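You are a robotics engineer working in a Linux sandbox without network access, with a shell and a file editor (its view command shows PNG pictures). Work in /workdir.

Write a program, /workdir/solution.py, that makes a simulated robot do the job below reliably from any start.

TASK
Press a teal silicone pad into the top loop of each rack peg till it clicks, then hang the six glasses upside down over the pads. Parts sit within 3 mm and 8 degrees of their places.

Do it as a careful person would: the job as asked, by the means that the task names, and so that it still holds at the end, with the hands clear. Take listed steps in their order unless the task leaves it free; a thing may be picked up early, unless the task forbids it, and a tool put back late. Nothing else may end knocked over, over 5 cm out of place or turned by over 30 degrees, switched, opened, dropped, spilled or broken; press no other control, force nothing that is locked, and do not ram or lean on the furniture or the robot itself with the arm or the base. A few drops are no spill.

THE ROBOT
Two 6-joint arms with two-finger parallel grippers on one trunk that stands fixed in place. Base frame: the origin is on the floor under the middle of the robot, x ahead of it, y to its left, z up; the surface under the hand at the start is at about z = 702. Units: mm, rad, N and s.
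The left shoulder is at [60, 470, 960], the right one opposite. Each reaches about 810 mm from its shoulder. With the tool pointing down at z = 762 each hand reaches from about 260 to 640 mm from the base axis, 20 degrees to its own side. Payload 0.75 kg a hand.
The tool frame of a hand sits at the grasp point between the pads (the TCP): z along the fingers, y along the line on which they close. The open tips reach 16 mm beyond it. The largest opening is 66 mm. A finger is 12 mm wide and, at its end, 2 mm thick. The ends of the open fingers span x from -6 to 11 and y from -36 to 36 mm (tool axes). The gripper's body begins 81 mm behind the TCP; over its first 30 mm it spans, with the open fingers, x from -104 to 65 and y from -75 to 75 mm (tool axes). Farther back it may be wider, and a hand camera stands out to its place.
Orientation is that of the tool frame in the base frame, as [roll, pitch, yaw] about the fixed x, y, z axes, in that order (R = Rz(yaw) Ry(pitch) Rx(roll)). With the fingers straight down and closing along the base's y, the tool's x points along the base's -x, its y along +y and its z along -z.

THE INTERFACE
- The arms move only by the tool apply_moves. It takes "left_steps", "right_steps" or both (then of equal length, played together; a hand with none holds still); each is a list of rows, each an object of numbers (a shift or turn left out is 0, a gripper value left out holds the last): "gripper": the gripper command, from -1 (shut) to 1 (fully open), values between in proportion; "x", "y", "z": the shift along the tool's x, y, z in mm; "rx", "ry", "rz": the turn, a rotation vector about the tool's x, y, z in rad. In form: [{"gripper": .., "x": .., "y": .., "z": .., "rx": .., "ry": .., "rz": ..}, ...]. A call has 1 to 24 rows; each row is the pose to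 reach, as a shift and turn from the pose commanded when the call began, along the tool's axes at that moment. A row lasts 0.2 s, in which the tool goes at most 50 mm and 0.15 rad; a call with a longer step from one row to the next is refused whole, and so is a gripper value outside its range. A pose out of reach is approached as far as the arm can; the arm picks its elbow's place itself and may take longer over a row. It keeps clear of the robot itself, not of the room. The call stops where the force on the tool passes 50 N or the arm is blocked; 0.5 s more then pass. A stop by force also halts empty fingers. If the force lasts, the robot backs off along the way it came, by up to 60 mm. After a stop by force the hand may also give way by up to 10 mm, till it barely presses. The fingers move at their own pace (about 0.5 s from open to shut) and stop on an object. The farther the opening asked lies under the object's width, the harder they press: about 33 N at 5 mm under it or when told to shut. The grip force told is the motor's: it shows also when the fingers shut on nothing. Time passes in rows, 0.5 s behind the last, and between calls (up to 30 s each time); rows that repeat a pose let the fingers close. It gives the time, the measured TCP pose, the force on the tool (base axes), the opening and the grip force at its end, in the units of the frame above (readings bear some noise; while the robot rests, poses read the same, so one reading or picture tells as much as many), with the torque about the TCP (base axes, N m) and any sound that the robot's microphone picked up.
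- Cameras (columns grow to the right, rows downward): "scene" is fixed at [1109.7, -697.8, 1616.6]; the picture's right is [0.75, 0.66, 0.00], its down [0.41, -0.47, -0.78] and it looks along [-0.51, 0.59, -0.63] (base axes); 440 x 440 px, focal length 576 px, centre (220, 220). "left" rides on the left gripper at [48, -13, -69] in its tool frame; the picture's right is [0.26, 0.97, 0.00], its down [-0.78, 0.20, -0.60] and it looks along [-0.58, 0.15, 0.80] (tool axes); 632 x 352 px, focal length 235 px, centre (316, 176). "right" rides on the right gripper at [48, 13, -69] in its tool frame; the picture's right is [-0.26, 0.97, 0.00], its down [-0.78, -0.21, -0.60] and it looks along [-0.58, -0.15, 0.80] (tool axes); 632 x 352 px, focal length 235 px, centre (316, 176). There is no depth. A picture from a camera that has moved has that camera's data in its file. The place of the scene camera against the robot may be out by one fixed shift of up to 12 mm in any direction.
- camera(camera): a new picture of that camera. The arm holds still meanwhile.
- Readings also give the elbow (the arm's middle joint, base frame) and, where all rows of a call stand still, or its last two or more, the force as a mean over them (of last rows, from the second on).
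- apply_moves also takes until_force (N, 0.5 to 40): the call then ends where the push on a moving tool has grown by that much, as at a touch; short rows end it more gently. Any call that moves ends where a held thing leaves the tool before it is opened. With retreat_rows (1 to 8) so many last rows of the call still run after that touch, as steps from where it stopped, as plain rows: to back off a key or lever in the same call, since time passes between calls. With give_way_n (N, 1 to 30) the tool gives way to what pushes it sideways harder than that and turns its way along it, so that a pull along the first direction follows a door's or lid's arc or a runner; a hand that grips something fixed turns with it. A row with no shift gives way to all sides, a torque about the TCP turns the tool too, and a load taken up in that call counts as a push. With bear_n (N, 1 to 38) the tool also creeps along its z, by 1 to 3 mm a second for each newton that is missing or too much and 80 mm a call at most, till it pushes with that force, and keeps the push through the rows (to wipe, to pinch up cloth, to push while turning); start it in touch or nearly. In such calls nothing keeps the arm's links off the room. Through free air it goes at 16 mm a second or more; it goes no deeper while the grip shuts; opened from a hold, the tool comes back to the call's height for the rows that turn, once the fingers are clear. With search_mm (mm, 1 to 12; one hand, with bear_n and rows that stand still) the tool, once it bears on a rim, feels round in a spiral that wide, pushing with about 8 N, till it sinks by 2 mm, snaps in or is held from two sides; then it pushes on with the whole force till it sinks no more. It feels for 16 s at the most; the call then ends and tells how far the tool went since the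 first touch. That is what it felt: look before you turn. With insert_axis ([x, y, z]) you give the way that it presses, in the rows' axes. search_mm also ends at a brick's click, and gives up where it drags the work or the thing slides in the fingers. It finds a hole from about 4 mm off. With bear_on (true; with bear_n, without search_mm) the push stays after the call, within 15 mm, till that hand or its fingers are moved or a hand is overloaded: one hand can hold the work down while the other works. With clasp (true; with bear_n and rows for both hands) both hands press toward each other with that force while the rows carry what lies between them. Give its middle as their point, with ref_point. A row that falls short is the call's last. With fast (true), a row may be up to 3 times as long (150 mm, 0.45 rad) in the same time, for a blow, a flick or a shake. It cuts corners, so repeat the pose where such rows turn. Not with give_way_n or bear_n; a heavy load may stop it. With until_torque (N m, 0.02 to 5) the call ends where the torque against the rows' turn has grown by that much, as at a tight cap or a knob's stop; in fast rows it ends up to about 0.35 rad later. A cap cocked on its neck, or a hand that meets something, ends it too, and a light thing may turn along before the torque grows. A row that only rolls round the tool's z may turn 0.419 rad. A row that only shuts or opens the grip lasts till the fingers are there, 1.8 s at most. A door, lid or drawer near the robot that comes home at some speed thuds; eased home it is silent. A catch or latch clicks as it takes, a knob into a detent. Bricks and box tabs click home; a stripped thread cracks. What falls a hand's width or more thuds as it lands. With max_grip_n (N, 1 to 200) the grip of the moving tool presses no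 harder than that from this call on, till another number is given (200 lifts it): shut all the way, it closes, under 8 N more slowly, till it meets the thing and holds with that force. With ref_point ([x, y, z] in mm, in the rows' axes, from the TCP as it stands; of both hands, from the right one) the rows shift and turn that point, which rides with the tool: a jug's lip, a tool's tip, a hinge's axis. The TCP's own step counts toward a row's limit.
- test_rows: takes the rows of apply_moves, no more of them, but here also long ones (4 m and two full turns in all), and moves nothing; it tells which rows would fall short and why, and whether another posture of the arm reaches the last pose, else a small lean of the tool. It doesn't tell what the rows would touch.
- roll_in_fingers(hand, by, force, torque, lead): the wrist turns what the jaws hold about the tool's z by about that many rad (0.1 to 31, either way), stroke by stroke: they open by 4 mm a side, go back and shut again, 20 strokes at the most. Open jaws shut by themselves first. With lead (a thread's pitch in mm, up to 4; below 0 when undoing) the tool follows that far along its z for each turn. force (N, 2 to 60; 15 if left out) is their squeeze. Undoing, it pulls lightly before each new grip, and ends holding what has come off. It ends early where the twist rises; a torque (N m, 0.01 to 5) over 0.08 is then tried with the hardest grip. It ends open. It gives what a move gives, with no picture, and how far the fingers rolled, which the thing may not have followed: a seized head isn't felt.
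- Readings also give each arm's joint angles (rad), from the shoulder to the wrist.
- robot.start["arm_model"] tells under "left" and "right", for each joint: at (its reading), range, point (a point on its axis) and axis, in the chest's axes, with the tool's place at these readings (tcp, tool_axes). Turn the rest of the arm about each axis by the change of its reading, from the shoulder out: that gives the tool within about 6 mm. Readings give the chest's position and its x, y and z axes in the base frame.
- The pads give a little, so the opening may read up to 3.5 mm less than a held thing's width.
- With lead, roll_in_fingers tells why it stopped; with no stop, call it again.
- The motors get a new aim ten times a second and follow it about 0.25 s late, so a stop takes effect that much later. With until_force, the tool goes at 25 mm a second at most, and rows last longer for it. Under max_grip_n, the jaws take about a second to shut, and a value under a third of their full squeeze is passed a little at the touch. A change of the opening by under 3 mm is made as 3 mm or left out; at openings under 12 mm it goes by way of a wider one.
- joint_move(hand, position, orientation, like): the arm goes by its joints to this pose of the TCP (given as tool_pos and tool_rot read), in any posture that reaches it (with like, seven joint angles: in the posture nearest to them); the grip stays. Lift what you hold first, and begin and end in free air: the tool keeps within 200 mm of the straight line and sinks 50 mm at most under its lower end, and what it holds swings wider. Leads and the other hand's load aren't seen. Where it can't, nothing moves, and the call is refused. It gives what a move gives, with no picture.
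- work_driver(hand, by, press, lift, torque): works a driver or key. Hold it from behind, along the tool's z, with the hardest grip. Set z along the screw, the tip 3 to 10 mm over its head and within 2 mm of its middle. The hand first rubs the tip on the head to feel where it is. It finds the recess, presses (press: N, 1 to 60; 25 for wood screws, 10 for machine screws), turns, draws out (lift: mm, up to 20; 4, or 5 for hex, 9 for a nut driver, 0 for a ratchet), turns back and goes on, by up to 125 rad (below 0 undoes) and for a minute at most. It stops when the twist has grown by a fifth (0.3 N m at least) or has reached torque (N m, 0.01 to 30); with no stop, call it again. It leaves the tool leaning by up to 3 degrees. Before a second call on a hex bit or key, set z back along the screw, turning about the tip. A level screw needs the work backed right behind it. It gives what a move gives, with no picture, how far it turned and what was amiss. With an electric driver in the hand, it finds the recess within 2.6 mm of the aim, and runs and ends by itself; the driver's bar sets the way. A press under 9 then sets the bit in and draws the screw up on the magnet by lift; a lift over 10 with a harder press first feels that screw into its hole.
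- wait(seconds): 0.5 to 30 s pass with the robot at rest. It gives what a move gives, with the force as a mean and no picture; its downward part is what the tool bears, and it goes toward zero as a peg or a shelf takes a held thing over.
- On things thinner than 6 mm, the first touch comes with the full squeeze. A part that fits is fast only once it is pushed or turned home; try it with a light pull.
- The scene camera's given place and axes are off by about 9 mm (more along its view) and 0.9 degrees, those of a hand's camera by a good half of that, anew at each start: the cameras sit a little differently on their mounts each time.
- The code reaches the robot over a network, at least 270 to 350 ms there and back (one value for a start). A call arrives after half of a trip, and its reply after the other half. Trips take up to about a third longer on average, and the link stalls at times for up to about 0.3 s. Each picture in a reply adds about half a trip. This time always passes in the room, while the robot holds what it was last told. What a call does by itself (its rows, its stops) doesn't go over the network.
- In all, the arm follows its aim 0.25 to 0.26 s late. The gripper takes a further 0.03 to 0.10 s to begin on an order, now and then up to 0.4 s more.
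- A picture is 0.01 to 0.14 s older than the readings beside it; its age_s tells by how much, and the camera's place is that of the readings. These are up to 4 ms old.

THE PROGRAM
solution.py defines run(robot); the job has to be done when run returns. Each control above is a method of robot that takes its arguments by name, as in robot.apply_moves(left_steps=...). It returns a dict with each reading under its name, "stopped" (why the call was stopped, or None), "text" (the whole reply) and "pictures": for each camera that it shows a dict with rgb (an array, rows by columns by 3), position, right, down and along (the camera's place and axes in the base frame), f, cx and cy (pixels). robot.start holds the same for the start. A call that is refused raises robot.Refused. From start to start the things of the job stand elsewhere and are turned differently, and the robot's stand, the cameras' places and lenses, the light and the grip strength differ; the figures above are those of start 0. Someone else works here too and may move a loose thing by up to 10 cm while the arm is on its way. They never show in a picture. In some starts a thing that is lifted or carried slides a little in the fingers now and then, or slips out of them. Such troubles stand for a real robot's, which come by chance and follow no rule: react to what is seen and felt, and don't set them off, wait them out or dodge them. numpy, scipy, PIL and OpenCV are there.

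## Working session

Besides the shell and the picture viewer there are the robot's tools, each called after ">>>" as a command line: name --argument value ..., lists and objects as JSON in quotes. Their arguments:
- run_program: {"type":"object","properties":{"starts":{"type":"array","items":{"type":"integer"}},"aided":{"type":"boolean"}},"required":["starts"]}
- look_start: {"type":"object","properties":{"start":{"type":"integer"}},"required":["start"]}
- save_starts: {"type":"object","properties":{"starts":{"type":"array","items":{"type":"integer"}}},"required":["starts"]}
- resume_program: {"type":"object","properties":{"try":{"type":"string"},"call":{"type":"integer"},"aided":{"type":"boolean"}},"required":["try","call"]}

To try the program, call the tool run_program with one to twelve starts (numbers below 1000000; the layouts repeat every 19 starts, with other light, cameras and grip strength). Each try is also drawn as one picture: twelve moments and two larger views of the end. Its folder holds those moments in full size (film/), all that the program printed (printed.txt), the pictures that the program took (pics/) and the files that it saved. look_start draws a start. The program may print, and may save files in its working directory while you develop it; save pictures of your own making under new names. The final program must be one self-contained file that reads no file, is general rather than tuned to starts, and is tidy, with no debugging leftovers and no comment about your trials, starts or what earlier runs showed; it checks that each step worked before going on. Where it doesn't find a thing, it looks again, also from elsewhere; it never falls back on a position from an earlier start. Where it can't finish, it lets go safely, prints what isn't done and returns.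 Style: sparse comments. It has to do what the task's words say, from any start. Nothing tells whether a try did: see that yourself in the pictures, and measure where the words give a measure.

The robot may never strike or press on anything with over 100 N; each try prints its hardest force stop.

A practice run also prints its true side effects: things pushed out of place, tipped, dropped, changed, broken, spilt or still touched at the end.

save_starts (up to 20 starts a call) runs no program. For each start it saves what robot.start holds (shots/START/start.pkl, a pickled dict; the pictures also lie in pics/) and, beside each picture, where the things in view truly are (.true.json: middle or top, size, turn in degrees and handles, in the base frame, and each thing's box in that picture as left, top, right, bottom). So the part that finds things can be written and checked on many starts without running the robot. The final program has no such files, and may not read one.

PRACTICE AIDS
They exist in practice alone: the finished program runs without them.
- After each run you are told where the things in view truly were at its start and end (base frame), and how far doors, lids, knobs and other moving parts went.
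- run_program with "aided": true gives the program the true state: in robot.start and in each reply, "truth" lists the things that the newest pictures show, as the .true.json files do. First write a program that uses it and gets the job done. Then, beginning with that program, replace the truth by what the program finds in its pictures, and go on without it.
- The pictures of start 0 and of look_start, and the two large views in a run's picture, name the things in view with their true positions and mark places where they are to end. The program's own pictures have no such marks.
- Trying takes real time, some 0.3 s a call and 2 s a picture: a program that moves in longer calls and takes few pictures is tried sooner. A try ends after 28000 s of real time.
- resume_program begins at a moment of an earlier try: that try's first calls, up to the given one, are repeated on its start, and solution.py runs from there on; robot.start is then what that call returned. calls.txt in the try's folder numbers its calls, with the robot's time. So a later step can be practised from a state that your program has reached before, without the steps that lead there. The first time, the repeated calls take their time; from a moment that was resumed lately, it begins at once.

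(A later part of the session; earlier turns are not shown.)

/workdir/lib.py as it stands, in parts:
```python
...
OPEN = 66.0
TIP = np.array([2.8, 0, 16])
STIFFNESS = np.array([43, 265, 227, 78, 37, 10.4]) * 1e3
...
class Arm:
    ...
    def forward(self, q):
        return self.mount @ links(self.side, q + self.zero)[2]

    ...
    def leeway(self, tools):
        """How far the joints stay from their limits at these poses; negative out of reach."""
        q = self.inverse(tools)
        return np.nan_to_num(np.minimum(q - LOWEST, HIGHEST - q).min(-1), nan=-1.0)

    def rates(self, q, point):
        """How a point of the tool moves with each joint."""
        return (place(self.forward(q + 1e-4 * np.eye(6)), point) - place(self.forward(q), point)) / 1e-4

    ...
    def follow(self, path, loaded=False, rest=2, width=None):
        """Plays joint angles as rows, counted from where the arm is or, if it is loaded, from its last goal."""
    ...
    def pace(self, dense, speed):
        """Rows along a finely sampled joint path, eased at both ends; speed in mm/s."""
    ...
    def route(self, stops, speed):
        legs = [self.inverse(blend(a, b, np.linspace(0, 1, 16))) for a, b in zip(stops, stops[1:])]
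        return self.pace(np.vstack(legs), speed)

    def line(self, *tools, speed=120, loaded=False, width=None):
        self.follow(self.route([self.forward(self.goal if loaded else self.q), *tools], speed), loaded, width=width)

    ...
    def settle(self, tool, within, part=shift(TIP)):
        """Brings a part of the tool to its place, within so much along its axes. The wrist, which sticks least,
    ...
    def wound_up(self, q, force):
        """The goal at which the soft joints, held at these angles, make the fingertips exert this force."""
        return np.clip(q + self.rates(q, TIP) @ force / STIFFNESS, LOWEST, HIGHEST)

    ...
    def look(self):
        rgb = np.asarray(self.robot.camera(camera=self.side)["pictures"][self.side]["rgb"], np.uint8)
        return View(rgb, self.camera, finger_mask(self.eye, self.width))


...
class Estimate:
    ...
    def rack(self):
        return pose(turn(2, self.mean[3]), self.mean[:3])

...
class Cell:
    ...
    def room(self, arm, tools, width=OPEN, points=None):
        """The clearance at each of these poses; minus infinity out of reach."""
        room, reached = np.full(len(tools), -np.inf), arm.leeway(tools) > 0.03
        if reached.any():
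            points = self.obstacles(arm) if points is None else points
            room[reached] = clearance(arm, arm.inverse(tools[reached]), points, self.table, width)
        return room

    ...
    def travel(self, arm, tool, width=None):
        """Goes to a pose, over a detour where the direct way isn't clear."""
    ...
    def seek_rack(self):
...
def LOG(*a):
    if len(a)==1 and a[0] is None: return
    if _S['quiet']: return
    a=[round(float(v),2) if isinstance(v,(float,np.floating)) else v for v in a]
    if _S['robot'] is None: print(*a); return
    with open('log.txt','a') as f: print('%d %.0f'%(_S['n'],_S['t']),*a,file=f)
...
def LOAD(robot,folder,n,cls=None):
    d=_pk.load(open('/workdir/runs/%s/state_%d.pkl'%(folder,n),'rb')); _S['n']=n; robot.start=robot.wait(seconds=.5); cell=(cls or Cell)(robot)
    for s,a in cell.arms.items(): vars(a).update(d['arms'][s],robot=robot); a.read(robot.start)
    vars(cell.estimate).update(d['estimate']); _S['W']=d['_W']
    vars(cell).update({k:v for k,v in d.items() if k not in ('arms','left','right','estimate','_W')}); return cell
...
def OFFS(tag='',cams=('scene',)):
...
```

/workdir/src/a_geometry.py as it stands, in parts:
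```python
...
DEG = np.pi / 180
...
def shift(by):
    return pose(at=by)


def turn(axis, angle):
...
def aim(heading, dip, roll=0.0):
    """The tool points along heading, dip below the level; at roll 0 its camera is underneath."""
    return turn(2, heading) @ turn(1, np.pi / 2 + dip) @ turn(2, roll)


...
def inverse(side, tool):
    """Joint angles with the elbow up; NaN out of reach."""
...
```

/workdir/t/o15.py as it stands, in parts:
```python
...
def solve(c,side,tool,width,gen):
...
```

```bash
cd /workdir && ./L 083_start12 | cut -c1-170
```

```text
/workdir/runs/083_start12
677 1519 by pads [0. 0. 0.54 -1.52 2.22 0. ] [0.79]
677 1519 true glass rack [384.0, -227.0, 811.0] est-true [1.5 2.27 -4.49] tilt 0 yaw -120.0
677 1519 slide: off 314.05 [383.02 -227.56] -30.13
678 1519 OFFS [384.0, -227.0, 811.0] -120.0 0 mean [-0.83 -0.15] [[0, -1], [-1, 0], [0, -1], [-1, 1], [-2, 0], [-1, 0]] 180
678 1519 hold right 89.97 0.0 30.0 -90.0 7.4 19 29 [487.98 684.12]
681 1527 seen [0. 0. 0. 0. 0. 0.]
685 1535 OFFS grip [384.0, -227.0, 811.0] -120.0 0 mean [-0.83 -0.15] [[0, -1], [-1, 0], [0, -1], [-1, 1], [-2, 0], [-1, 0]] 180
686 1538 lift [-0.48 -0.28 -6.6 ] 0.0 9.1
687 1540 lift [-0.74 -0.44 -6.27] 2.5 9.1
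688 1542 lift [-0.85 -0.24 -5.97] 5.0 9.1
689 1545 lift [0.09 0.18 -5.43] 7.5 9.1
690 1547 lift [0.3 0.35 -5.35] 10.0 9.1
691 1550 lift [0.32 0.58 -5.21] 12.5 9.1
692 1552 lift [1.57 0.96 -4.5 ] 15.0 9.2
693 1554 lag [4.05 1.01 4.34] [-1.62 -1.16 15.88] 9.4 -0.5 16.41
694 1554 OFFS [392.0, -220.0, 813.0] -121.0 1 mean [-0.59 -1.5 ] [[0, -2], [0, -1], [0, -2], [-1, -1], [-2, -1], [0, -2]] 179
695 1556 lag [1.08 -1.69 0.22] [-1.46 -0.54 15.31] 9.2 -0.1 21.74
696 1556 OFFS [394.0, -219.0, 811.0] -122.0 0 mean [-0.24 0.02] [[0, -1], [0, 0], [0, 0], [-1, 0], [-1, 0], [0, 0]] 180
697 1558 lag [0.59 -0.16 4.91] [0.97 1.82 10.45] 9.4 -0.1 20.79
698 1558 OFFS [401.0, -212.0, 811.0] -123.0 0 mean [-0.41 -1.13] [[0, -2], [0, -1], [1, -2], [-1, 0], [-2, -1], [0, -1]] 180
699 1561 ! stopped in row 4 (right hand): the held thing left the tool; the commanded pose is now the measured one None
702 1567 FAILED the right arm was stopped in row 4 (right hand): the held thing left the tool; the commanded pose is now the measured one
705 1574 by pads [0. 0. 0.01 -7.74 -41.72 0. ] [0.7]
705 1574 true glass rack [401.0, -212.0, 811.0] est-true [1.53 1.97 -4.49] tilt 0 yaw -123.0
705 1574 survey 0 pads [] glasses []
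707 1577 by pads [0. 0. 0.1 0.1 0.64 0. ] [0.83]
707 1577 true glass rack [401.0, -212.0, 811.0] est-true [1.96 2.45 -4.49] tilt 0 yaw -123.0
707 1577 slide: off 291.13 [400.55 -212.46] -33.37
708 1577 OFFS [401.0, -212.0, 811.0] -123.0 0 mean [-0.45 -0.02] [[0, -1], [0, 0], [1, 0], [-1, 0], [-2, 1], [0, 0]] 180
708 1577 hold right 89.97 0.0 30.0 -90.0 7.4 17 27 [512.64 684.12]
711 1586 seen [0. 0. 0. 0. 0. 0.]
715 1593 OFFS grip [401.0, -211.0, 811.0] -123.0 0 mean [-0.11 -0.58] [[1, -1], [0, -1], [1, -1], [-1, 0], [-1, 0], [0, -1]] 180
716 1596 lift [-0.38 0.04 -6.68] 0.0 9.1
717 1599 lift [-1.06 -0.02 -6.26] 2.5 9.1
718 1601 lift [-1.55 0.42 -6.12] 5.0 9.1
719 1604 lift [-0.92 1. -5.61] 7.5 9.1
720 1606 lift [-0.81 0.99 -5.62] 10.0 9.1
721 1608 lift [-0.37 1.35 -5.24] 12.5 9.1
722 1611 lift [1.12 2.34 -4.09] 15.0 9.1
723 1612 lag [3.88 1.71 5.6 ] [-1.26 -0.96 15.11] 9.2 -0.0 21.43
724 1612 OFFS [409.0, -204.0, 814.0] -124.0 2 mean [-0.59 -1.17] [[0, -2], [0, -1], [0, -2], [-2, 0], [-2, 0], [0, -2]] 178
725 1615 lag [0.69 -1.41 0.71] [-0.63 -0.06 14.05] 9.2 -0.0 19.9
726 1615 OFFS [410.0, -201.0, 811.0] -124.0 0 mean [0.19 -0.85] [[0, -2], [1, -1], [1, -1], [-1, 0], [-1, -1], [1, -1]] 180
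727 1617 lag [1.76 -1.65 0.83] [-0.68 0.35 13.42] 9.2 -0.0 22.99
728 1617 OFFS [418.0, -192.0, 811.0] -124.0 0 mean [-0.38 -1.08] [[0, -2], [0, -1], [0, -2], [-1, 0], [-2, -1], [0, -1]] 180
729 1620 lag [2.06 -0.21 6.4 ] [1.17 2.32 8.8 ] 9.5 0.4 23.1
730 1620 OFFS [426.0, -181.0, 811.0] -124.0 0 mean [0.04 -0.8 ] [[1, 0], [0, -1], [1, -3], [-1, 0], [-1, 0], [0, -1]] 180
731 1623 ! stopped in row 5 (right hand): the held thing left the tool; the commanded pose is now the measured one None
734 1629 FAILED the right arm was stopped in row 5 (right hand): the held thing left the tool; the commanded pose is now the measured one
737 1636 by pads [0. 0. -1.05 0.5 -42.04 0. ] [0.74]
737 1636 true glass rack [426.0, -181.0, 811.0] est-true [2.18 0.99 -4.49] tilt 0 yaw -124.0
737 1636 survey 0 pads [] glasses []
739 1639 by pads [0. 0. 0.27 -0.36 0.32 0. ] [0.83]
739 1639 true glass rack [426.0, -181.0, 811.0] est-true [2.06 1.46 -4.49] tilt 0 yaw -124.0
739 1639 slide: off 252.01 [425.78 -182.56] -34.44
740 1639 OFFS [426.0, -181.0, 811.0] -124.0 0 mean [-0.03 -0.66] [[0, 0], [0, -1], [0, -2], [-1, 0], [-1, 0], [1, -1]] 180
740 1639 hold right 89.97 0.0 30.0 -90.0 7.4 13 23 [551.72 684.12]
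743 1648 seen [0. 0. 0. 0. 0. 0.]
748 1657 OFFS grip [426.0, -181.0, 811.0] -124.0 0 mean [-0.47 -0.94] [[0, -1], [0, -1], [0, -2], [-1, 0], [-2, -1], [0, -1]] 180
749 1660 lift [-0.39 0.19 -6.64] 0.0 9.1
750 1662 lift [-0.36 0.39 -6.83] 2.5 9.1
751 1664 lift [-0.45 0.39 -6.82] 5.0 9.1
752 1667 lift [-0.45 0.49 -6.83] 7.5 9.1
753 1669 lift [-0.35 0.59 -6.72] 10.0 9.1
754 1672 lift [-0.15 0.67 -6.54] 12.5 9.1
755 1674 lift [0.86 1.69 -5.27] 15.0 9.2
756 1676 ! stopped in row 4 (right hand): the held thing left the tool; the commanded pose is now the measured one None
757 1677 ! stopped in row 1 (right hand): the held thing left the tool; the commanded pose is now the measured one None
759 1682 FAILED the right arm was stopped in row 4 (right hand): the held thing left the tool; the commanded pose is now the measured one
762 1689 by pads [0. 0. 0.32 -4.12 -34.76 0. ] [0.7]
762 1689 true glass rack [431.0, -176.0, 811.0] est-true [1.02 1.73 -4.49] tilt 0 yaw -125.0
762 1689 survey 0 pads [] glasses []
764 1692 by pads [0. 0. -0.18 0.22 0.48 0. ] [0.83]
764 1692 true glass rack [431.0, -176.0, 811.0] est-true [1.48 1.99 -4.49] tilt 0 yaw -125.0
764 1692 slide: off 244.94 [430.22 -177.05] -35.22
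765 1692 OFFS [431.0, -176.0, 811.0] -125.0 0 mean [-0.79 -1.46] [[0, -2], [0, -1], [0, -2], [-2, -1], [-2, -1], [0, -2]] 180
765 1692 hold right 89.97 0.0 30.0 -90.0 7.4 13 23 [558.99 684.12]
768 1701 seen [0. 0. 0. 0. 0. 0.]
774 1712 OFFS grip [431.0, -176.0, 811.0] -125.0 0 mean [-0.38 -1.17] [[0, -2], [0, -1], [0, -2], [-1, 0], [-1, 0], [0, -2]] 180
775 1714 lift [-0.78 -0.02 -6.55] 0.0 9.1
776 1717 lift [-1.02 -0.1 -6.23] 2.5 9.1
777 1719 lift [-1. 0.04 -6.29] 5.0 9.1
778 1721 lift [-0.26 0.3 -6.02] 7.5 9.1
779 1724 lift [-0.15 0.38 -5.83] 10.0 9.1
780 1726 lift [1.48 1.35 -4.9 ] 12.5 9.2
781 1728 lift [1.88 2.02 -4.01] 15.0 9.2
782 1730 lag [5.99 0.73 6.36] [-2.61 -1.79 15.76] 9.2 -1.1 23.27
783 1730 OFFS [439.0, -167.0, 815.0] -126.0 2 mean [-0.14 -2.37] [[0, -2], [1, -2], [0, -3], [-1, -1], [-1, -1], [0, -4]] 178
784 1732 lag [0.79 -0.49 2.53] [-1.87 -0.91 13.85] 9.2 -0.3 21.3
785 1732 OFFS [438.0, -163.0, 812.0] -125.0 1 mean [0.11 -1.63] [[1, -1], [0, -1], [0, -3], [0, -1], [-1, -1], [1, -3]] 179
786 1735 lag [0.1 -2.47 -0.29] [-0.69 0.56 12.98] 9.2 -0.4 24.04
787 1735 OFFS [442.0, -156.0, 811.0] -124.0 0 mean [-0.19 -0.99] [[1, -1], [0, 0], [0, -2], [-1, 0], [-1, 0], [0, -2]] 180
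788 1738 lag [1.86 -0.81 1.17] [-1.3 0.29 12.66] 9.2 -0.3 25.07
789 1738 OFFS [452.0, -140.0, 811.0] -124.0 0 mean [-0.35 -1.45] [[0, -1], [0, -1], [0, -3], [-1, 0], [-2, 0], [0, -3]] 180
790 1741 ! stopped in row 6 (right hand): the held thing left the tool; the commanded pose is now the measured one None
793 1746 FAILED the right arm was stopped in row 6 (right hand): the held thing left the tool; the commanded pose is now the measured one
796 1754 by pads [0. 0. -0.95 8.41 -44.83 0. ] [0.82]
796 1754 true glass rack [454.0, -137.0, 811.0] est-true [1.62 0.83 -4.49] tilt 0 yaw -124.0
796 1754 survey 0 pads [] glasses []
798 1757 by pads [0. 0. -0.04 -0.47 0.47 0. ] [0.88]
798 1757 true glass rack [454.0, -137.0, 811.0] est-true [1.5 1.48 -4.49] tilt 0 yaw -124.0
798 1757 slide: off 200.93 [453.42 -138.66] -34.38
799 1757 OFFS [454.0, -137.0, 811.0] -124.0 0 mean [-0.42 -2.28] [[0, -1], [-1, -2], [0, -4], [-1, -1], [-1, -1], [1, -4]] 180
799 1757 hold right 89.97 0.0 30.0 -90.0 7.4 9 19 [601.53 684.12]
802 1766 seen [0. 0. 0. 0. 0. 0.]
808 1776 OFFS grip [454.0, -137.0, 811.0] -124.0 0 mean [-0.15 -2.1 ] [[0, -1], [0, -1], [0, -4], [0, -1], [-1, -1], [1, -4]] 180
809 1780 lift [-0.93 -0.1 -5.63] 0.0 9.1
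810 1782 lift [-0.87 0.34 -6.17] 2.5 9.1
811 1785 lift [-1. 0.26 -5.96] 5.0 9.1
812 1787 lift [-0.77 0.62 -5.69] 7.5 9.1
813 1790 lift [-0.44 0.9 -5.5 ] 10.0 9.1
814 1792 lift [-0.23 1.4 -5.19] 12.5 9.1
815 1794 lift [1.17 2.53 -3.49] 15.0 9.2
816 1796 lag [7.32 4.12 13.77] [-2.77 -2.33 12.98] 9.1 -0.6 18.83
817 1796 OFFS [464.0, -125.0, 818.0] -124.0 3 mean [0.21 -2.74] [[0, -2], [1, -3], [0, -4], [0, -2], [-1, -2], [1, -4]] 177
818 1799 lag [5.86 0.45 8.12] [-4.35 -3.26 10.17] 9.2 -0.6 15.1
819 1799 OFFS [466.0, -122.0, 815.0] -124.0 2 mean [-0.18 -2.56] [[0, -2], [0, -2], [0, -4], [-1, -1], [-1, -1], [0, -5]] 178
820 1801 lag [-1.39 -0.48 1.57] [-2.33 -1.34 8.29] 9.2 0.3 16.43
821 1801 OFFS [464.0, -116.0, 811.0] -122.0 0 mean [0.12 -1.75] [[0, -1], [0, -2], [1, -4], [0, 0], [-1, 0], [1, -4]] 180
822 1804 lag [-0.61 -5.11 1.55] [2.05 3.5 4.97] 9.2 -0.2 29.13
823 1804 OFFS [470.0, -106.0, 811.0] -123.0 0 mean [-0.3 -3.16] [[0, -2], [0, -3], [0, -6], [-1, -1], [-1, -1], [0, -6]] 180
824 1809 ! stopped in row 14 (right hand): the held thing left the tool; the commanded pose is now the measured one None
827 1815 FAILED the right arm was stopped in row 14 (right hand): the held thing left the tool; the commanded pose is now the measured one
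830 1822 by pads [0. 0. -2.4 10.59 -48.39 0. ] [0.84]
830 1822 true glass rack [481.0, -91.0, 811.0] est-true [1.78 1.56 -4.49] tilt 0 yaw -123.0
830 1822 survey 0 pads [] glasses []
832 1825 by pads [0. 0. -0.34 0.91 0.59 0. ] [0.87]
832 1825 true glass rack [481.0, -91.0, 811.0] est-true [2.87 1.56 -4.49] tilt 0 yaw -123.0
832 1825 slide: off 148.32 [481.98 -92.7 ] -33.5
833 1825 OFFS [481.0, -91.0, 811.0] -123.0 0 mean [-0.86 -4.13] [[-1, -1], [0, -4], [-1, -8], [-2, -1], [-2, -2], [1, -8]] 180
833 1825 hold right 89.97 -10.0 30.0 -90.0 6.78 5 19 [653.49 689.87]
836 1834 seen [0. 0. 0. 0. 0. 0.]
840 1842 OFFS grip [482.0, -91.0, 811.0] -123.0 0 mean [-1.32 -4.64] [[-2, -2], [-1, -6], [-2, -9], [-2, -1], [-2, -2], [0, -9]] 180
841 1845 lift [-0.57 -0.15 -6.58] 0.0 9.1
842 1847 lift [-1.35 -0.81 -5.59] 2.5 9.1
843 1850 lift [-1.48 -0.9 -5.19] 5.0 9.1
844 1852 lift [-0.9 -0.16 -4.51] 7.5 9.1
845 1855 lift [0.89 0.64 -2.18] 10.0 9.1
846 1857 lift [1.64 1.34 -1.55] 12.5 9.1
847 1859 lag [2.4 -2.36 -1.16] [-1.01 -0.54 13.24] 9.1 -0.5 30.74
848 1859 OFFS [486.0, -88.0, 811.0] -124.0 0 mean [-1.2 -4.51] [[-1, -2], [0, -5], [-1, -9], [-2, -1], [-2, -2], [0, -9]] 180
849 1862 lag [1.72 -2.59 -0.69] [-1. -0.11 13.29] 9.1 -0.5 31.54
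850 1862 OFFS [489.0, -80.0, 811.0] -123.0 0 mean [-1.28 -4.41] [[-1, -1], [-1, -5], [-2, -9], [-2, -1], [-2, -2], [0, -9]] 180
851 1864 lag [2.08 0.13 0.35] [-2.76 -1.69 13.98] 9.1 -0.2 34.25
852 1864 OFFS [494.0, -68.0, 811.0] -122.0 0 mean [-1.12 -4.35] [[-1, -1], [-1, -5], [0, -9], [-2, 0], [-1, -2], [0, -9]] 180
853 1867 lag [1.78 1.5 8. ] [-2.63 -1.49 10.98] 8.5 -0.4 24.38
854 1867 OFFS [498.0, -57.0, 811.0] -121.0 0 mean [-0.39 -4.93] [[0, -3], [0, -6], [-1, -11], [0, 0], [-1, -1], [0, -9]] 180
855 1869 ! stopped in row 1 (right hand): the held thing left the tool; the commanded pose is now the measured one None
858 1875 FAILED the right arm was stopped in row 1 (right hand): the held thing left the tool; the commanded pose is now the measured one
861 1882 by pads [0. 0. -1.69 9.9 -26.01 0. ] [0.89]
861 1882 true glass rack [498.0, -57.0, 811.0] est-true [2.79 1.07 -4.49] tilt 0 yaw -121.0
861 1882 survey 0 pads [] glasses []
863 1885 by pads [0. 0. -0.21 0.26 -0.43 0. ] [0.91]
863 1885 true glass rack [498.0, -57.0, 811.0] est-true [2.78 0.57 -4.49] tilt 0 yaw -121.0
863 1885 slide: off 114.24 [499.04 -59.76] -32.06
864 1885 OFFS [498.0, -57.0, 811.0] -121.0 0 mean [-0.39 -4.93] [[0, -3], [0, -6], [-1, -11], [0, 0], [-1, -1], [0, -9]] 180
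864 1885 hold left 89.97 -30.0 0.0 -90.0 12.77 17 17 [665.32 635.43]
868 1895 seen [0. 0. 0. 0. 0. 0.]
877 1912 settle 8 [2.42 0.8 -0.06]
884 1922 OFFS grip [499.0, -57.0, 811.0] -122.0 0 mean [-0.3 -5.39] [[0, -2], [0, -5], [0, -10], [-2, -2], [-1, -2], [1, -10]] 180
885 1925 lift [-0.58 0.78 -6.62] 0.0 6.1
886 1928 lift [-0.88 1.17 -6.72] 2.5 6.1
887 1930 lift [-0.18 0.59 -6. ] 5.0 6.0
888 1933 lift [0.12 -0.5 -5.48] 7.5 6.0
889 1935 lift [1.01 -1.98 -4.06] 10.0 6.0
890 1938 lift [0.89 -5.95 -0.2 ] 12.5 6.1
891 1939 lag [2.56 -7.28 -7.02] [-8.33 7.99 18. ] 6.0 -0.7 37.57
892 1939 OFFS [502.0, -57.0, 811.0] -123.0 0 mean [-0.88 -4.87] [[-1, -2], [-1, -5], [-1, -10], [-2, -1], [-1, -2], [1, -9]] 180
893 1942 ! stopped in row 4 (left hand): the force on the tool passed its limit at 50 N (the readings are from after the stop); the commanded pose is now the measured one
896 1948 FAILED the left arm was stopped in row 4 (left hand): the force on the tool passed its limit at 50 N (the readings are from after the stop); the commanded pose i
902 1956 FINAL [[-7.8, 3.6], [-4.5, 0.3], [-1.7, -4.1], [-8.5, 0.4], [-5.1, 0.7], [-0.2, -7.1]] max 8.57 tilts 180
Broke off a step: the left arm was stopped in row 4 (left hand): the force on the tool passed its limit at 50 N (the readings are from after the stop); the commanded pose
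```

```bash
cd /workdir && ls -t t/e3*.py; cat t/e33.py t/e34.py; sed -n 1,60p src/d_rack.py; cat src/g_room.py
```

```text
t/e35.py
t/e34.py
t/e30.py
t/e32.py
t/e33.py
t/e31.py
t/e3.py
FROM=('068_start12',673); SPEED=12; LIFT=0
def _run(robot):
    cell=LOAD(robot,*FROM); cell.home=cell.way[0]; cell.seek_rack(); OFFS('begin')
    way=cell.way[::-1]; ahead=way[1:]; arm=cell.right
    hold=shift([0,-126.3,85])@aim(95*DEG,34*DEG,np.pi)@shift(-3*Z); count=9
    cell.travel(arm, shift(170*Z)@cell.rack @ hold @ shift(-35 * Z), width=24); arm.line(cell.rack @ hold @ shift(-35 * Z),speed=60)
    cell.sight_rack(arm, arm.look())
    arm.line(cell.rack @ hold, speed=30); arm.settle(cell.rack @ hold, 1.5)
    arm.grip(0); OFFS('grip')
    tools=np.vstack([arm.tool[None],ahead[:count]@hold])
    dense=np.vstack([arm.inverse(blend(a,b,np.linspace(0,1,8))) for a,b in zip(tools,tools[1:])])
    path=arm.pace(dense,SPEED); force=np.zeros(3); new=LIFT*Z
    for part in np.array_split(path,-(-len(path)//16)):
        f=np.linspace(force,new,len(part)+1)[1:]; force=new
        arm.follow([q+arm.rates(q,np.zeros(3))@ff/STIFFNESS for q,ff in zip(part,f)],True,0)
        J=arm.rates(arm.q,np.zeros(3)); C=J.T@(J/STIFFNESS[:,None]); d=(arm.goal-arm.q)@J
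        new=np.r_[np.linalg.solve(C[:2,:2],d[:2]-C[:2,2]*LIFT),LIFT]
        LOG('lag',(arm.tool-arm.forward(part[-1]))[:3,3],arm.width,'read',arm.force,'F',new); OFFS('')
        LOG('   in rack',[place(inv(_S['W']@pose(turn(2,(t['yaw']+90)*DEG),(*t['centre'][:2],696))),arm.tool[:3,3]) for t in things('glass rack')])
        if arm.width<3: break
    arm.follow(arm.pace(np.array([arm.goal,arm.q]),10),True)
    arm.release(24); OFFS('release')
FROM=('068_start12',673)
def drag(self,tools,lift=7):
    for f in (0,4,8,12,16,20,24):
        self.push(tools[0],f*Z,speed=10)
        LOG(f,(self.tool-tools[0])[:3,3],'lag',((self.goal-self.q)*1e3).round(),'model',(self.rates(self.q,TIP)@(f*Z)/STIFFNESS*1e3).round(),'read',self.force,'ex',self.exerted().round())
        if self.tool[2,3]>tools[0,2,3]+6: break
    LOG('q',self.q); OFFS()
    self.push(tools[0],0*Z,speed=8)
    raise Failed('end')
Arm.drag=drag
def _run(robot):
    cell=LOAD(robot,*FROM); cell.home=cell.way[0]
    succeeds(return_rack,cell,0)
# ---- The rack: x across it, y along its handle, z up from the table

LOOPS = grid([64.2, -63.3], [86.7, -8.6, -101.9], [165])


def handle(y):
    return np.c_[0 * y, y, 198.2 + 28 * np.cos(np.minimum(np.abs(y) / 42.1, np.pi / 2))]


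def rack_wires():
    """Rows of point, tangent and radius."""
    rows = []

    def wire(points, radius):
        points = np.asarray(points, float)
        rows.append(np.c_[(points[1:] + points[:-1]) / 2, unit(np.diff(points, axis=0)), [radius] * (len(points) - 1)])

    for loop in LOOPS:
        out = np.sign(loop[0]) * X
        knee, foot = loop - 8.5 * out - 1.5 * Z, loop - 23.2 * out + [3, 0, -130.3]
        for half in (-15.05 * Y, 15.05 * Y):
            wire(np.linspace(foot, knee, 11) + half, 1.25)
            wire(np.linspace(knee, loop, 3) + half, 1.25)
        t = np.linspace(0, np.pi, 11)[:, None]
        wire(loop + 15.6 * (Y * np.cos(t) + out * np.sin(t)), 1.25)
    for s in (-1, 1):
        wire(np.linspace((0.6 + 25.5 * s, -100, 29), (0.6 + 25.5 * s, 100, 29), 17), 1.6)
        wire(np.linspace((-45, 129.6 * s, 7.4), (45, 129.6 * s, 7.4), 7), 3)
        for across_sign in (-1, 1):
            wire((ring(30.6, 7.4, 20)[:6] + [53.1, 98.9, 0]) * [across_sign, s, 1], 3)
        wire(np.linspace((0, 127.9 * s, 30), (0, 123.3 * s, 185), 11), 3.7)
        wire(handle(s * np.linspace(70, 110, 5)), 3.7)
    wire(handle(np.linspace(-50, 50, 11)), 3.7)
    return np.vstack(rows)


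WIRES = rack_wires()


def gold(rgb):
    image = balanced(rgb)
    r, g, b = image.transpose(2, 0, 1)
    return np.clip(((r + g) / 2 - b - 0.5 * np.abs(0.85 * r - g)) / (image.mean(2) + 30), -0.05, 0.5)


def wire_scores(golden, cameras, sigma):
    image = np.clip(golden - 0.03, 0, 0.2)
    image = np.clip(blur(image, sigma) - blur(image, 3 * sigma), -0.1 / sigma, 0.1 / sigma)
    image[[0, -1]] = image[:, [0, -1]] = 0
    return sample(image, project(cameras, WIRES[::2, :3])).sum(1)


def match_wires(golden, camera, reach):
    pixels, normals = across(camera, WIRES[:, :3], WIRES[:, 3:6])
    depth = place(inv(camera), WIRES[:, :3])[:, 2]
    use = (depth > 30) & in_view(pixels) & (norm(np.cross(unit(WIRES[:, :3] - camera[:3, 3]), WIRES[:, 3:6])) > 0.2)
    use[0] |= not use.any()
    pixels, normals = pixels[use], normals[use]
    width = np.hypot(np.minimum(WIRES[use, 6] * FOCAL / np.maximum(depth[use], 30), 12) * 0.9, 0.8)
    steps, taps = np.linspace(-1, 1, 41) * (reach + 0.3 * width)[:, None], np.linspace(-3, 3, 13)
# ---- Keeping clear of things

HAND_BOXES = np.array([[[-21, -75, -108], [21, 75, -78]], [[-35, -35, -230], [35, 35, -100]],
                       [[20, -24, -88], [62, 24, -68]], [[-107, -22, -140], [-35, 22, -87]]], float)
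PLATFORM_FRONT, PLATFORM_TOP = 182.0, 835.0
RACK_POINTS = np.vstack([WIRES[:, :3], grid([-88, 88], np.arange(-105, 106, 15), [15]),
                         grid(np.arange(-70, 71, 14), [-128, 128], [15])]
                        + [handle(np.arange(-120, 121, 6)) + (x, 0, 1.5) for x in (-5.5, 5.5)])
GLASS_POINTS = np.vstack([ring(wall_radius(h), h, 24) for h in (30, 55, 80, 104)] + [ring(28, 0, 12), ring(34.7, 5, 60)])


def hand_corners(width):
    """The last four are the fingertips."""
    fingers = [grid([-2 - 0.362 * t, 7.8 + 0.203 * t], np.multiply([-1, 1], width / 2 + 2 + 0.437 * t), [16 - t])
               for t in (55, 0)]
    return np.vstack([grid(*box.T) for box in HAND_BOXES] + fingers)


def hand_distance(local, width):
    """Roughly how far points, given in the tool's frame, lie from the hand."""
    x, y, t = local[..., 0], np.abs(local[..., 1]) - width / 2, 16 - local[..., 2]
    nearest = np.maximum.reduce([x - 7.8 - 0.203 * t, -2 - 0.362 * t - x, 0.101 * t - y, y - 2 - 0.45 * t,
                                 -t, t - 95, np.abs(x) - 26, y - 30])
    for low, high in HAND_BOXES:
        out = np.maximum(low - local, local - high)
        nearest = np.minimum(nearest, np.maximum(np.maximum(out[..., 0], out[..., 1]), out[..., 2]))
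    return nearest


def clearance(arm, qs, points, table, width=OPEN, glass=None):
    """The least distance of hand, forearm and held glass from the points, the table and the robot's platform."""
    elbow, wrist, tool = (arm.mount @ frame for frame in links(arm.side, qs + arm.zero))
    body = place(tool, hand_corners(width))
    if glass is not None:
        body = np.hstack([place(tool @ glass, GLASS_POINTS[::3]), body])
    least = np.minimum(body[:, :-4, 2].min(1) - table,
                       np.maximum(body[..., 0] - PLATFORM_FRONT, body[..., 2] - PLATFORM_TOP).min(1))
    base = body - SHOULDER[arm.side]
    least = np.minimum(least, np.maximum(norm(base[..., :2]) - 80, base[..., 2] - 50).min(1))
    points = points[cKDTree(place(tool, -130 * Z)).query(points)[0] < 300]
    if len(points):
        least = np.minimum(least, hand_distance(place(inv(tool), points), width).min(1))
        local = place(inv(wrist), points)
        local[..., 2] -= np.clip(local[..., 2], -FOREARM, 0)
        least = np.minimum(least, norm(local).min(1) - 38)
        if glass is not None:
            local = place(inv(tool @ glass), points)
            least = np.minimum(least, np.maximum(norm(local[..., :2]) - 42, np.abs(local[..., 2] - 52) - 52).min(1))
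    return least
```

View /workdir/runs/083_start12/film.png

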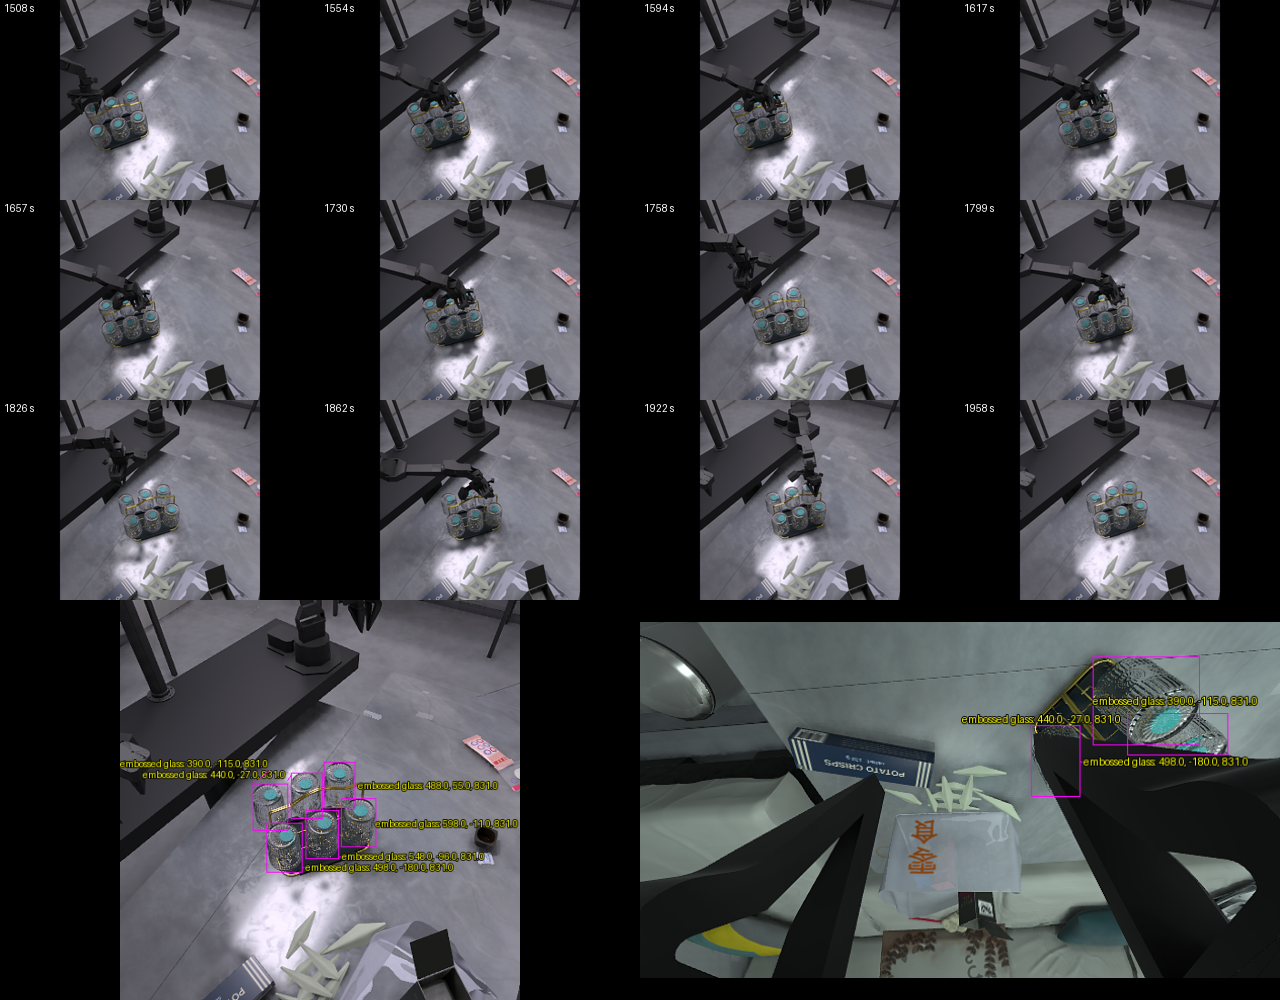

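```bash
cd /workdir && cat t/e32.py; ./L 080_start12 | cut -c1-150 | head -40; ./L 081_start12 | cut -c1-220 | tail -12
```

```text
FROM=('068_start12',673); SPEED=12; LIFT=15
def _run(robot):
    cell=LOAD(robot,*FROM); cell.home=cell.way[0]; cell.seek_rack()
    way=cell.way[::-1]; ahead=way[1:]; arm=cell.right
    hold=shift(cell.size*BAR*[1,-1,1])@turn(1,-30*DEG)@turn(0,np.pi+20*DEG)@turn(2,90*DEG)@shift(-Z); count=10
    cell.travel(arm, cell.rack @ hold @ shift(-45 * Z), width=30)
    cell.sight_rack(arm, arm.look())
    arm.line(cell.rack @ hold, speed=60); arm.settle(cell.rack @ hold, 1.5)
    arm.grip(0); OFFS('grip')
    tools=np.vstack([arm.tool[None],ahead[:count]@hold])
    dense=np.vstack([arm.inverse(blend(a,b,np.linspace(0,1,8))) for a,b in zip(tools,tools[1:])])
    path=arm.pace(dense,SPEED); force=np.zeros(3); new=LIFT*Z
    last=arm.tool
    for part in [path[:1].repeat(10,0)]+np.array_split(path,-(-len(path)//(24 if SPEED<10 else 16))):
        f=np.linspace(force,new,len(part)+1)[1:]; force=new
        arm.follow([q+arm.rates(q,np.zeros(3))@ff/STIFFNESS for q,ff in zip(part,f)],True,0)
        J=arm.rates(arm.q,np.zeros(3)); C=J.T@(J/STIFFNESS[:,None]); d=(arm.goal-arm.q)@J
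        new=np.r_[np.linalg.solve(C[:2,:2],d[:2]-C[:2,2]*LIFT),LIFT]
        w=1/arm.friction(arm.q)[0]; est=np.linalg.lstsq(J/STIFFNESS[:,None]*w[:,None],(arm.goal-arm.q)*w,rcond=None)[0]
        if norm((arm.tool-last)[:3,3])<35: continue
        last=arm.tool; LOG('lag',(arm.tool-arm.forward(part[-1]))[:3,3],arm.width,'read',arm.force,'F',new); OFFS('')
    arm.follow(arm.pace(np.array([arm.goal,arm.q]),10),True)
    arm.release(30)
    arm.line(arm.tool @ shift(-45 * Z), speed=60); OFFS('out')
/workdir/runs/080_start12
677 1519 by pads [0. 0. 0.54 -1.52 2.22 0. ] [0.79]
677 1519 true glass rack [384.0, -227.0, 811.0] est-true [1.5 2.27 -4.49] tilt 0 yaw -120.0
677 1519 slide: off 324.18 [383.02 -227.56] -30.13
678 1519 OFFS [384.0, -227.0, 811.0] -120.0 0 mean [-0.83 -0.15] [[0, -1], [-1, 0], [0, -1], [-1, 1], [-2, 0], [-1, 0]] 180
678 1519 hold right 89.97 0.0 30.0 -90.0 7.4 10 15
678 1519 hold left 89.97 -40.0 20.0 -90.0 8.56 15 15
682 1528 seen [0. 0. 0. 0. 0. 0.]
689 1540 OFFS grip [384.0, -227.0, 811.0] -120.0 0 mean [-0.98 -0.23] [[0, -1], [-1, 0], [0, -1], [-2, 0], [-2, 0], [-1, 0]] 180
690 1543 lift [-0.4 0.49 -7.01] [-2.69 4.81 3.68] 6.1
691 1546 lift [-1.13 2.8 -7.37] [-1.85 3.35 5.4 ] 6.2
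692 1548 lift [-0.2 2.14 -6.94] [-2.2 3.81 7.72] 6.1
693 1551 lift [0.28 0.87 -5.82] [-3.81 6.42 10.51] 6.0
694 1554 lift [-0.6 -0.41 -3.89] [-5.35 9.17 12.76] 6.0
695 1556 lift [-0.71 0.47 -4.51] [-6.09 10.51 14.71] 6.0
696 1559 lag [-20.48 -14.07 -7.38] [-8.36 18.94 19.84] 6.4
697 1559 OFFS [391.0, -217.0, 811.0] -122.0 0 mean [-0.65 -0.99] [[0, -2], [0, -2], [0, -2], [-2, 0], [-2, 0], [0, -1]] 180
698 1562 ! stopped in row 8 (left hand): the force on the tool passed its limit at 50 N (the readings are from after the stop); the commanded pose is 
701 1568 FAILED the left arm was stopped in row 8 (left hand): the force on the tool passed its limit at 50 N (the readings are from after the stop); 
705 1577 by pads [0. 0. -0.18 -1.76 4.52 0. ] [0.83]
705 1577 true glass rack [406.0, -196.0, 811.0] est-true [1.76 1.47 -4.49] tilt 0 yaw -125.0
705 1577 survey 0 pads [] glasses []
707 1579 by pads [0. 0. -0.02 -0.32 -0.01 0. ] [0.83]
707 1579 true glass rack [406.0, -196.0, 811.0] est-true [1.49 1.64 -4.49] tilt 0 yaw -125.0
707 1579 slide: off 291.32 [405.15 -197.29] -35.66
708 1579 OFFS [406.0, -196.0, 811.0] -125.0 0 mean [-0.01 -1.12] [[1, -2], [0, -1], [1, -1], [-1, 0], [-1, 0], [0, -2]] 180
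708 1579 hold right 89.97 0.0 30.0 -90.0 7.4 8 13
708 1579 hold left 89.97 -40.0 20.0 -90.0 8.56 13 13
712 1589 seen [0. 0. 0. 0. 0. 0.]
717 1598 OFFS grip [406.0, -196.0, 811.0] -125.0 0 mean [-0.01 -1.12] [[1, -2], [0, -1], [1, -1], [-1, 0], [-1, 0], [0, -2]] 180
718 1601 lift [-0.46 0.51 -7.13] [-3.29 5.03 4.13] 5.8
719 1603 lift [-1.07 1.18 -7.15] [-4.1 6.29 6.92] 5.9
720 1606 lift [-0.76 1.1 -7.24] [-5.29 8.11 10. ] 5.9
721 1608 lift [-0.95 1.1 -7.24] [-6.25 9.61 13. ] 5.9
722 1611 lift [-0.63 0.04 -6.62] [-8.41 13. 16.54] 5.8
723 1614 lift [-0.64 0.52 -7.02] [-10.09 15.62 19.99] 5.8
724 1616 ! stopped in row 7 (left hand): the force on the tool passed its limit at 50 N (the readings are from after the stop); the commanded pose is 
727 1622 FAILED the left arm was stopped in row 7 (left hand): the force on the tool passed its limit at 50 N (the readings are from after the stop); 
731 1630 by pads [0. 0. 0.99 -1.42 6.55 0. ] [0.83]
731 1630 true glass rack [406.0, -194.0, 811.0] est-true [1.38 1.84 -4.49] tilt 0 yaw -125.0
678 1519 OFFS [384.0, -227.0, 811.0] -120.0 0 mean [-0.83 -0.15] [[0, -1], [-1, 0], [0, -1], [-1, 1], [-2, 0], [-1, 0]] 180
678 1519 hold right 89.97 0.0 30.0 -90.0 7.4 10 15
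678 1519 hold left 89.97 -40.0 20.0 -90.0 8.56 15 15
682 1528 seen [0. 0. 0. 0. 0. 0.]
690 1544 0 [-0.12 -0.01 -0.01] lag [-1. -0. 1. 4. -1. -10.] model [0. 0. 0. 0. 0. 0.] read [7.6 -11.9 -0.6] ex [0. -0. -0.]
691 1547 4 [0.4 -0.28 0.01] lag [0. -10. -12. 3. -9. -9.] model [0. -11. -8. -0. -16. -1.] read [4.3 -7.5 -6.1] ex [-1. 1. 4.]
692 1550 8 [1.41 -1.15 0.32] lag [1. -23. -18. 5. -17. -11.] model [1. -22. -16. -0. -33. -1.] read [-4.6 7.5 -12.4] ex [-2. 4. 9.]
693 1554 12 [-0.28 -5.76 5.51] lag [-4. -34. -19. 4. -20. -10.] model [1. -33. -24. -0. -50. -2.] read [-4.3 5. -13.8] ex [-4. 7. 13.]
694 1557 16 [-1.57 -10.07 10.3 ] lag [-8. -45. -20. 5. -22. 0.] model [2. -45. -32. -1. -68. -3.] read [-1.4 1.5 -17.5] ex [-6. 12. 17.]
694 1557 q [1.04 1. 0.68 -0.02 0.66 -1.22]
695 1557 OFFS [383.0, -232.0, 817.0] -121.0 3 mean [-0.1 -1.16] [[1, -2], [0, -1], [1, -2], [-1, 0], [-1, 0], [0, -2]] 177
Broke off a step: end
```

```bash
cd /workdir && grep -a "FINAL" runs/06[78]*/log.txt | cut -c1-200; cat t/fin.py | head -30; python t/fin.py 068 2>&1 | tail -10; grep -n "def drag" -A22 src_067/b_arm.py
```

```text
import sys,re,numpy as np
sys.path.insert(0,'/workdir')
from lib import *
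np.set_printoptions(precision=1,suppress=True,linewidth=200)
def offs(G,R,size=1):
    G=np.c_[np.reshape(G,(6,2)),np.zeros(6)]; best=None
    for yaw in R[2]+90+np.linspace(-.6,.6,7):
        g=place(inv(pose(turn(2,yaw*DEG),(*R[:2],0))),G); L=LOOPS*size
        d=(g[np.argmin(norm((g[None]-L[:,None])[...,:2]),1)]-L)[:,:2]
        if best is None or (d**2).sum()<(best**2).sum(): best=d
    return best
if __name__=='__main__':
  E={15:[661,-11,641,81,535,-38,681,-102,516,56,555,-128],16:[626,2,608,95,499,-25,642,-89,482,73,518,-112],18:[624,-54,629,-147,502,-155,489,32,495,-62,616,41],21:[587,146,612,55,463,112,560,237,437,203,489,22],32:[598,110,459,180,473,89,582,201,612,20,489,0],20:[614,-85,615,9,484,-81,610,-177,489,14,483,-172]}
  for s,G in E.items():
    l=[l for l in open('/workdir/runs/068_start%d/log.txt'%s) if 'glass rack [' in l][-1]; v=[float(x) for x in re.findall(r'-?\d+\.?\d*',l)]
    d=offs(G,(v[2],v[3],v[-1])); print(s,d.ravel(),norm(d).max().round(1))
15 [-0.2 -2.2  0.2 -1.   0.9 -0.9 -0.2 -0.6 -1.1 -1.2 -0.3 -0.1] 2.2
16 [-0.2 -2.2  0.  -1.6 -1.3 -0.7 -0.6 -0.2 -2.3 -4.3  0.1 -0.1] 4.9
18 [-0.4 -0.7  1.3 -0.8  0.1 -0.6 -0.2 -1.3 -0.4 -0.2  0.4 -0.2] 1.5
21 [-1.  -1.6  0.6 -1.2  0.2 -2.2 -1.1 -1.2 -0.5 -0.6  0.3 -1. ] 2.3
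32 [-1.7 -2.8 -0.7  0.1 -1.6  2.3  1.1 -3.4  0.  -0.2  1.3  2.7] 3.6
20 [-2.1 -3.5  0.2 -2.2 -0.6 -0.9 -0.7 -2.9 -2.3 -2.7 -0.2 -0.4] 4.0
154:    def drag(self, tools):
155-        """Leads a load along these poses, keeping ahead of it by as much as the soft joints give."""
156-        lead, most, path = 0, np.array([0.22] + [0.08] * 5), self.inverse(tools)
157-        for part in np.array_split(path, -(-len(path) // 3)) + [path[-1:]] * 5:
158-            self.follow(self.pace(np.vstack([self.goal, np.clip(part + lead, LOWEST, HIGHEST)]), 45), True)
159-            lead = np.clip(self.goal - self.q, -most, most)
160-            LOG('  lag', (self.tool - self.forward(part[-1]))[:3, 3], 'lead', lead / DEG, self.width, self.force)
161-            if norm((self.tool - tools[-1])[:2, 3]) < 8:
162-                break
163-
164-    def relax(self):
165-        with suppress(Failed):
166-            self.follow(self.pace(np.array([self.goal, self.q]), 100), True)
167-
168-    def grip(self, width):
169-        self.follow([self.goal], True, 3, width)
170-        return self.width
171-
172-    def release(self, width):
173-        self.pad = self.glass = None
174-        for _ in range(3):
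175-            with suppress(Failed):
176-                if self.grip(width) > width - 0.7:
```

```bash
cd /workdir && grep -n "def aim" -A6 src/a_geometry.py && cat > t/e36.py <<'E'
FROM=('068_start12',673); SPEED=10
def _run(robot):
    cell=LOAD(robot,*FROM); cell.home=cell.way[0]; cell.seek_rack(); OFFS('begin')
    arm=cell.right
    hold=shift([0,-142,3])@aim(90*DEG,22*DEG,0)@shift(-TIP)
    holds=np.array([hold,hold@shift(TIP)@turn(2,np.pi)@shift(-TIP)]); pre=shift(-15*Y)@holds
    LOG(arm.leeway(cell.rack@pre),cell.room(arm,cell.rack@pre),arm.inverse(cell.rack@pre))
    k=np.argmax(cell.room(arm,cell.rack@pre)); hold=holds[k]; pre=pre[k]
    cell.travel(arm, shift(170*Z)@cell.rack @ pre, width=OPEN); arm.line(shift(15*Z)@cell.rack @ pre,speed=60)
    arm.line(cell.rack @ pre, speed=30); arm.settle(cell.rack @ pre, 1.5); arm.look()
    path=arm.route(cell.rack@np.array([pre,shift(190*Y)@pre]),SPEED); force=np.zeros(3); new=force
    for part in np.array_split(path,-(-len(path)//14)):
        f=np.linspace(force,new,len(part)+1)[1:]; force=new
        arm.follow([arm.wound_up(q,ff) for q,ff in zip(part,f)],True,0)
        J=arm.rates(arm.q,TIP); C=J.T@(J/STIFFNESS[:,None]); d=(arm.goal-arm.q)@J
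        new=np.r_[np.linalg.solve(C[:2,:2],d[:2]),0]
        LOG('lag',(arm.tool-arm.forward(part[-1]))[:3,3],'read',arm.force,'F',new); OFFS('')
    arm.look()
    arm.follow(arm.pace(np.array([arm.goal,arm.q]),10),True)
E
python build.py t/e36.py
```

```text
75:def aim(heading, dip, roll=0.0):
76-    """The tool points along heading, dip below the level; at roll 0 its camera is underneath."""
77-    return turn(2, heading) @ turn(1, np.pi / 2 + dip) @ turn(2, roll)
78-
79-
80-def frame_along(axis, at):
81-    side = unit(np.cross(Y if abs(axis[1]) < 0.9 else X, axis))
```

>>> resume_program --try "068_start12" --call 673 --aided true

```text
start 12: the program crashed; ended at 1525 s after 6 calls; force stops 0; side effects: drip tray was pushed out of place; picture: runs/084_start12/film.png
truly, at the start (base frame, mm): embossed glass middle [375.0, 415.0, 748.0], turned -102.0 degrees; embossed glass middle [510.0, 428.0, 748.0], turned -69.0 degrees; embossed glass middle [401.0, 299.0, 748.0], turned 99.0 degrees; embossed glass middle [557.0, 191.0, 748.0], turned 30.0 degrees; embossed glass middle [520.0, 316.0, 748.0], turned -84.0 degrees; embossed glass middle [758.0, 328.0, 748.0], turned -66.0 degrees; silicone pad middle [624.0, -192.0, 704.0], turned -137.0 degrees; silicone pad middle [509.0, -183.0, 704.0], turned 108.0 degrees; silicone pad middle [404.0, -7.0, 704.0], turned 83.0 degrees; silicone pad middle [584.0, -353.0, 704.0], turned 80.0 degrees; silicone pad middle [450.0, -90.0, 704.0], turned -59.0 degrees; silicone pad middle [476.0, -311.0, 704.0], turned -98.0 degrees; glass rack middle [593.0, 11.0, 811.0], turned -78.0 degrees; drip tray middle [593.0, 11.0, 704.0], turned -78.0 degrees
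truly, at the end (base frame, mm): embossed glass middle [435.0, -266.0, 831.0], turned -165.0 degrees; embossed glass middle [482.0, -184.0, 831.0], turned -170.0 degrees; embossed glass middle [323.0, -202.0, 831.0], turned -169.0 degrees; embossed glass middle [371.0, -119.0, 831.0], turned 17.0 degrees; embossed glass middle [389.0, -348.0, 831.0], turned -127.0 degrees; embossed glass middle [278.0, -284.0, 831.0], turned 81.0 degrees; glass rack middle [384.0, -227.0, 811.0], turned -120.0 degrees; drip tray middle [384.0, -227.0, 704.0], turned -120.0 degrees; crisp box middle [602.0, -538.0, 717.0], turned -99.0 degrees; folded paper middle [634.0, -287.0, 702.0], its own corners [[624.0, -224.0, 709.0], [638.0, -350.0, 696.0], [645.0, -349.0, 696.0], [629.0, -224.0, 709.0]], 100% lying open; folded paper middle [689.0, -329.0, 699.0], its own corners [[698.0, -268.0, 696.0], [675.0, -390.0, 704.0], [682.0, -391.0, 704.0], [703.0, -269.0, 696.0]], 100% lying open; folded paper middle [709.0, -361.0, 707.0], its own corners [[646.0, -376.0, 707.0], [774.0, -352.0, 709.0], [773.0, -345.0, 708.0], [645.0, -370.0, 706.0]], 100% lying open; folded paper middle [703.0, -308.0, 704.0], its own corners [[642.0, -307.0, 701.0], [733.0, -328.0, 701.0], [735.0, -291.0, 699.0], [642.0, -301.0, 700.0]], 100% lying open
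Traceback (most recent call last):
  File "solution.py", line 2007, in run
    def run(robot): _run(Spy(robot))
                    ~~~~^^^^^^^^^^^^
  File "solution.py", line 2060, in _run
    cell.travel(arm, shift(170*Z)@cell.rack @ pre, width=OPEN); arm.line(shift(15*Z)@cell.rack @ pre,speed=60)
                                                                ~~~~~~~~^^^^^^^^^^^^^^^^^^^^^^^^^^^^^^^^^^^^^^
  File "solution.py", line 241, in line
    self.follow(self.route([self.forward(self.goal if loaded else self.q), *tools], speed), loaded, width=width)
                ~~~~~~~~~~^^^^^^^^^^^^^^^^^^^^^^^^^^^^^^^^^^^^^^^^^^^^^^^^^^^^^^^^^^^^^^^^
  File "solution.py", line 238, in route
    return self.pace(np.vstack(legs), speed)
           ~~~~~~~~~^^^^^^^^^^^^^^^^^^^^^^^^
  File "solution.py", line 226, in pace
    raise Failed(f"the {self.side} arm can't reach")
<run_path>.Failed: the right arm can't reach
```

```bash
cd /workdir && ./L 084_start12 | cut -c1-170; ls runs/084_start12/pics | tail -12
```

```text
/workdir/runs/084_start12
677 1519 by pads [0. 0. 0.54 -1.52 2.22 0. ] [0.79]
677 1519 true glass rack [384.0, -227.0, 811.0] est-true [1.5 2.27 -4.49] tilt 0 yaw -120.0
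678 1519 OFFS begin [384.0, -227.0, 811.0] -120.0 0 mean [-0.83 -0.15] [[0, -1], [-1, 0], [0, -1], [-1, 1], [-2, 0], [-1, 0]] 180
678 1519 [0.16 0.13] [-28.62 -60.22] [[-0.4 1.06 2.54 1.78 1.24 2.61]
 [-0.41 1.09 2.53 1.77 1.23 -0.54]]
  File "solution.py", line 226, in pace
    raise Failed(f"the {self.side} arm can't reach")
<run_path>.Failed: the right arm can't reach
740_right.json
740_right.png
741_scene.json
741_scene.png
```

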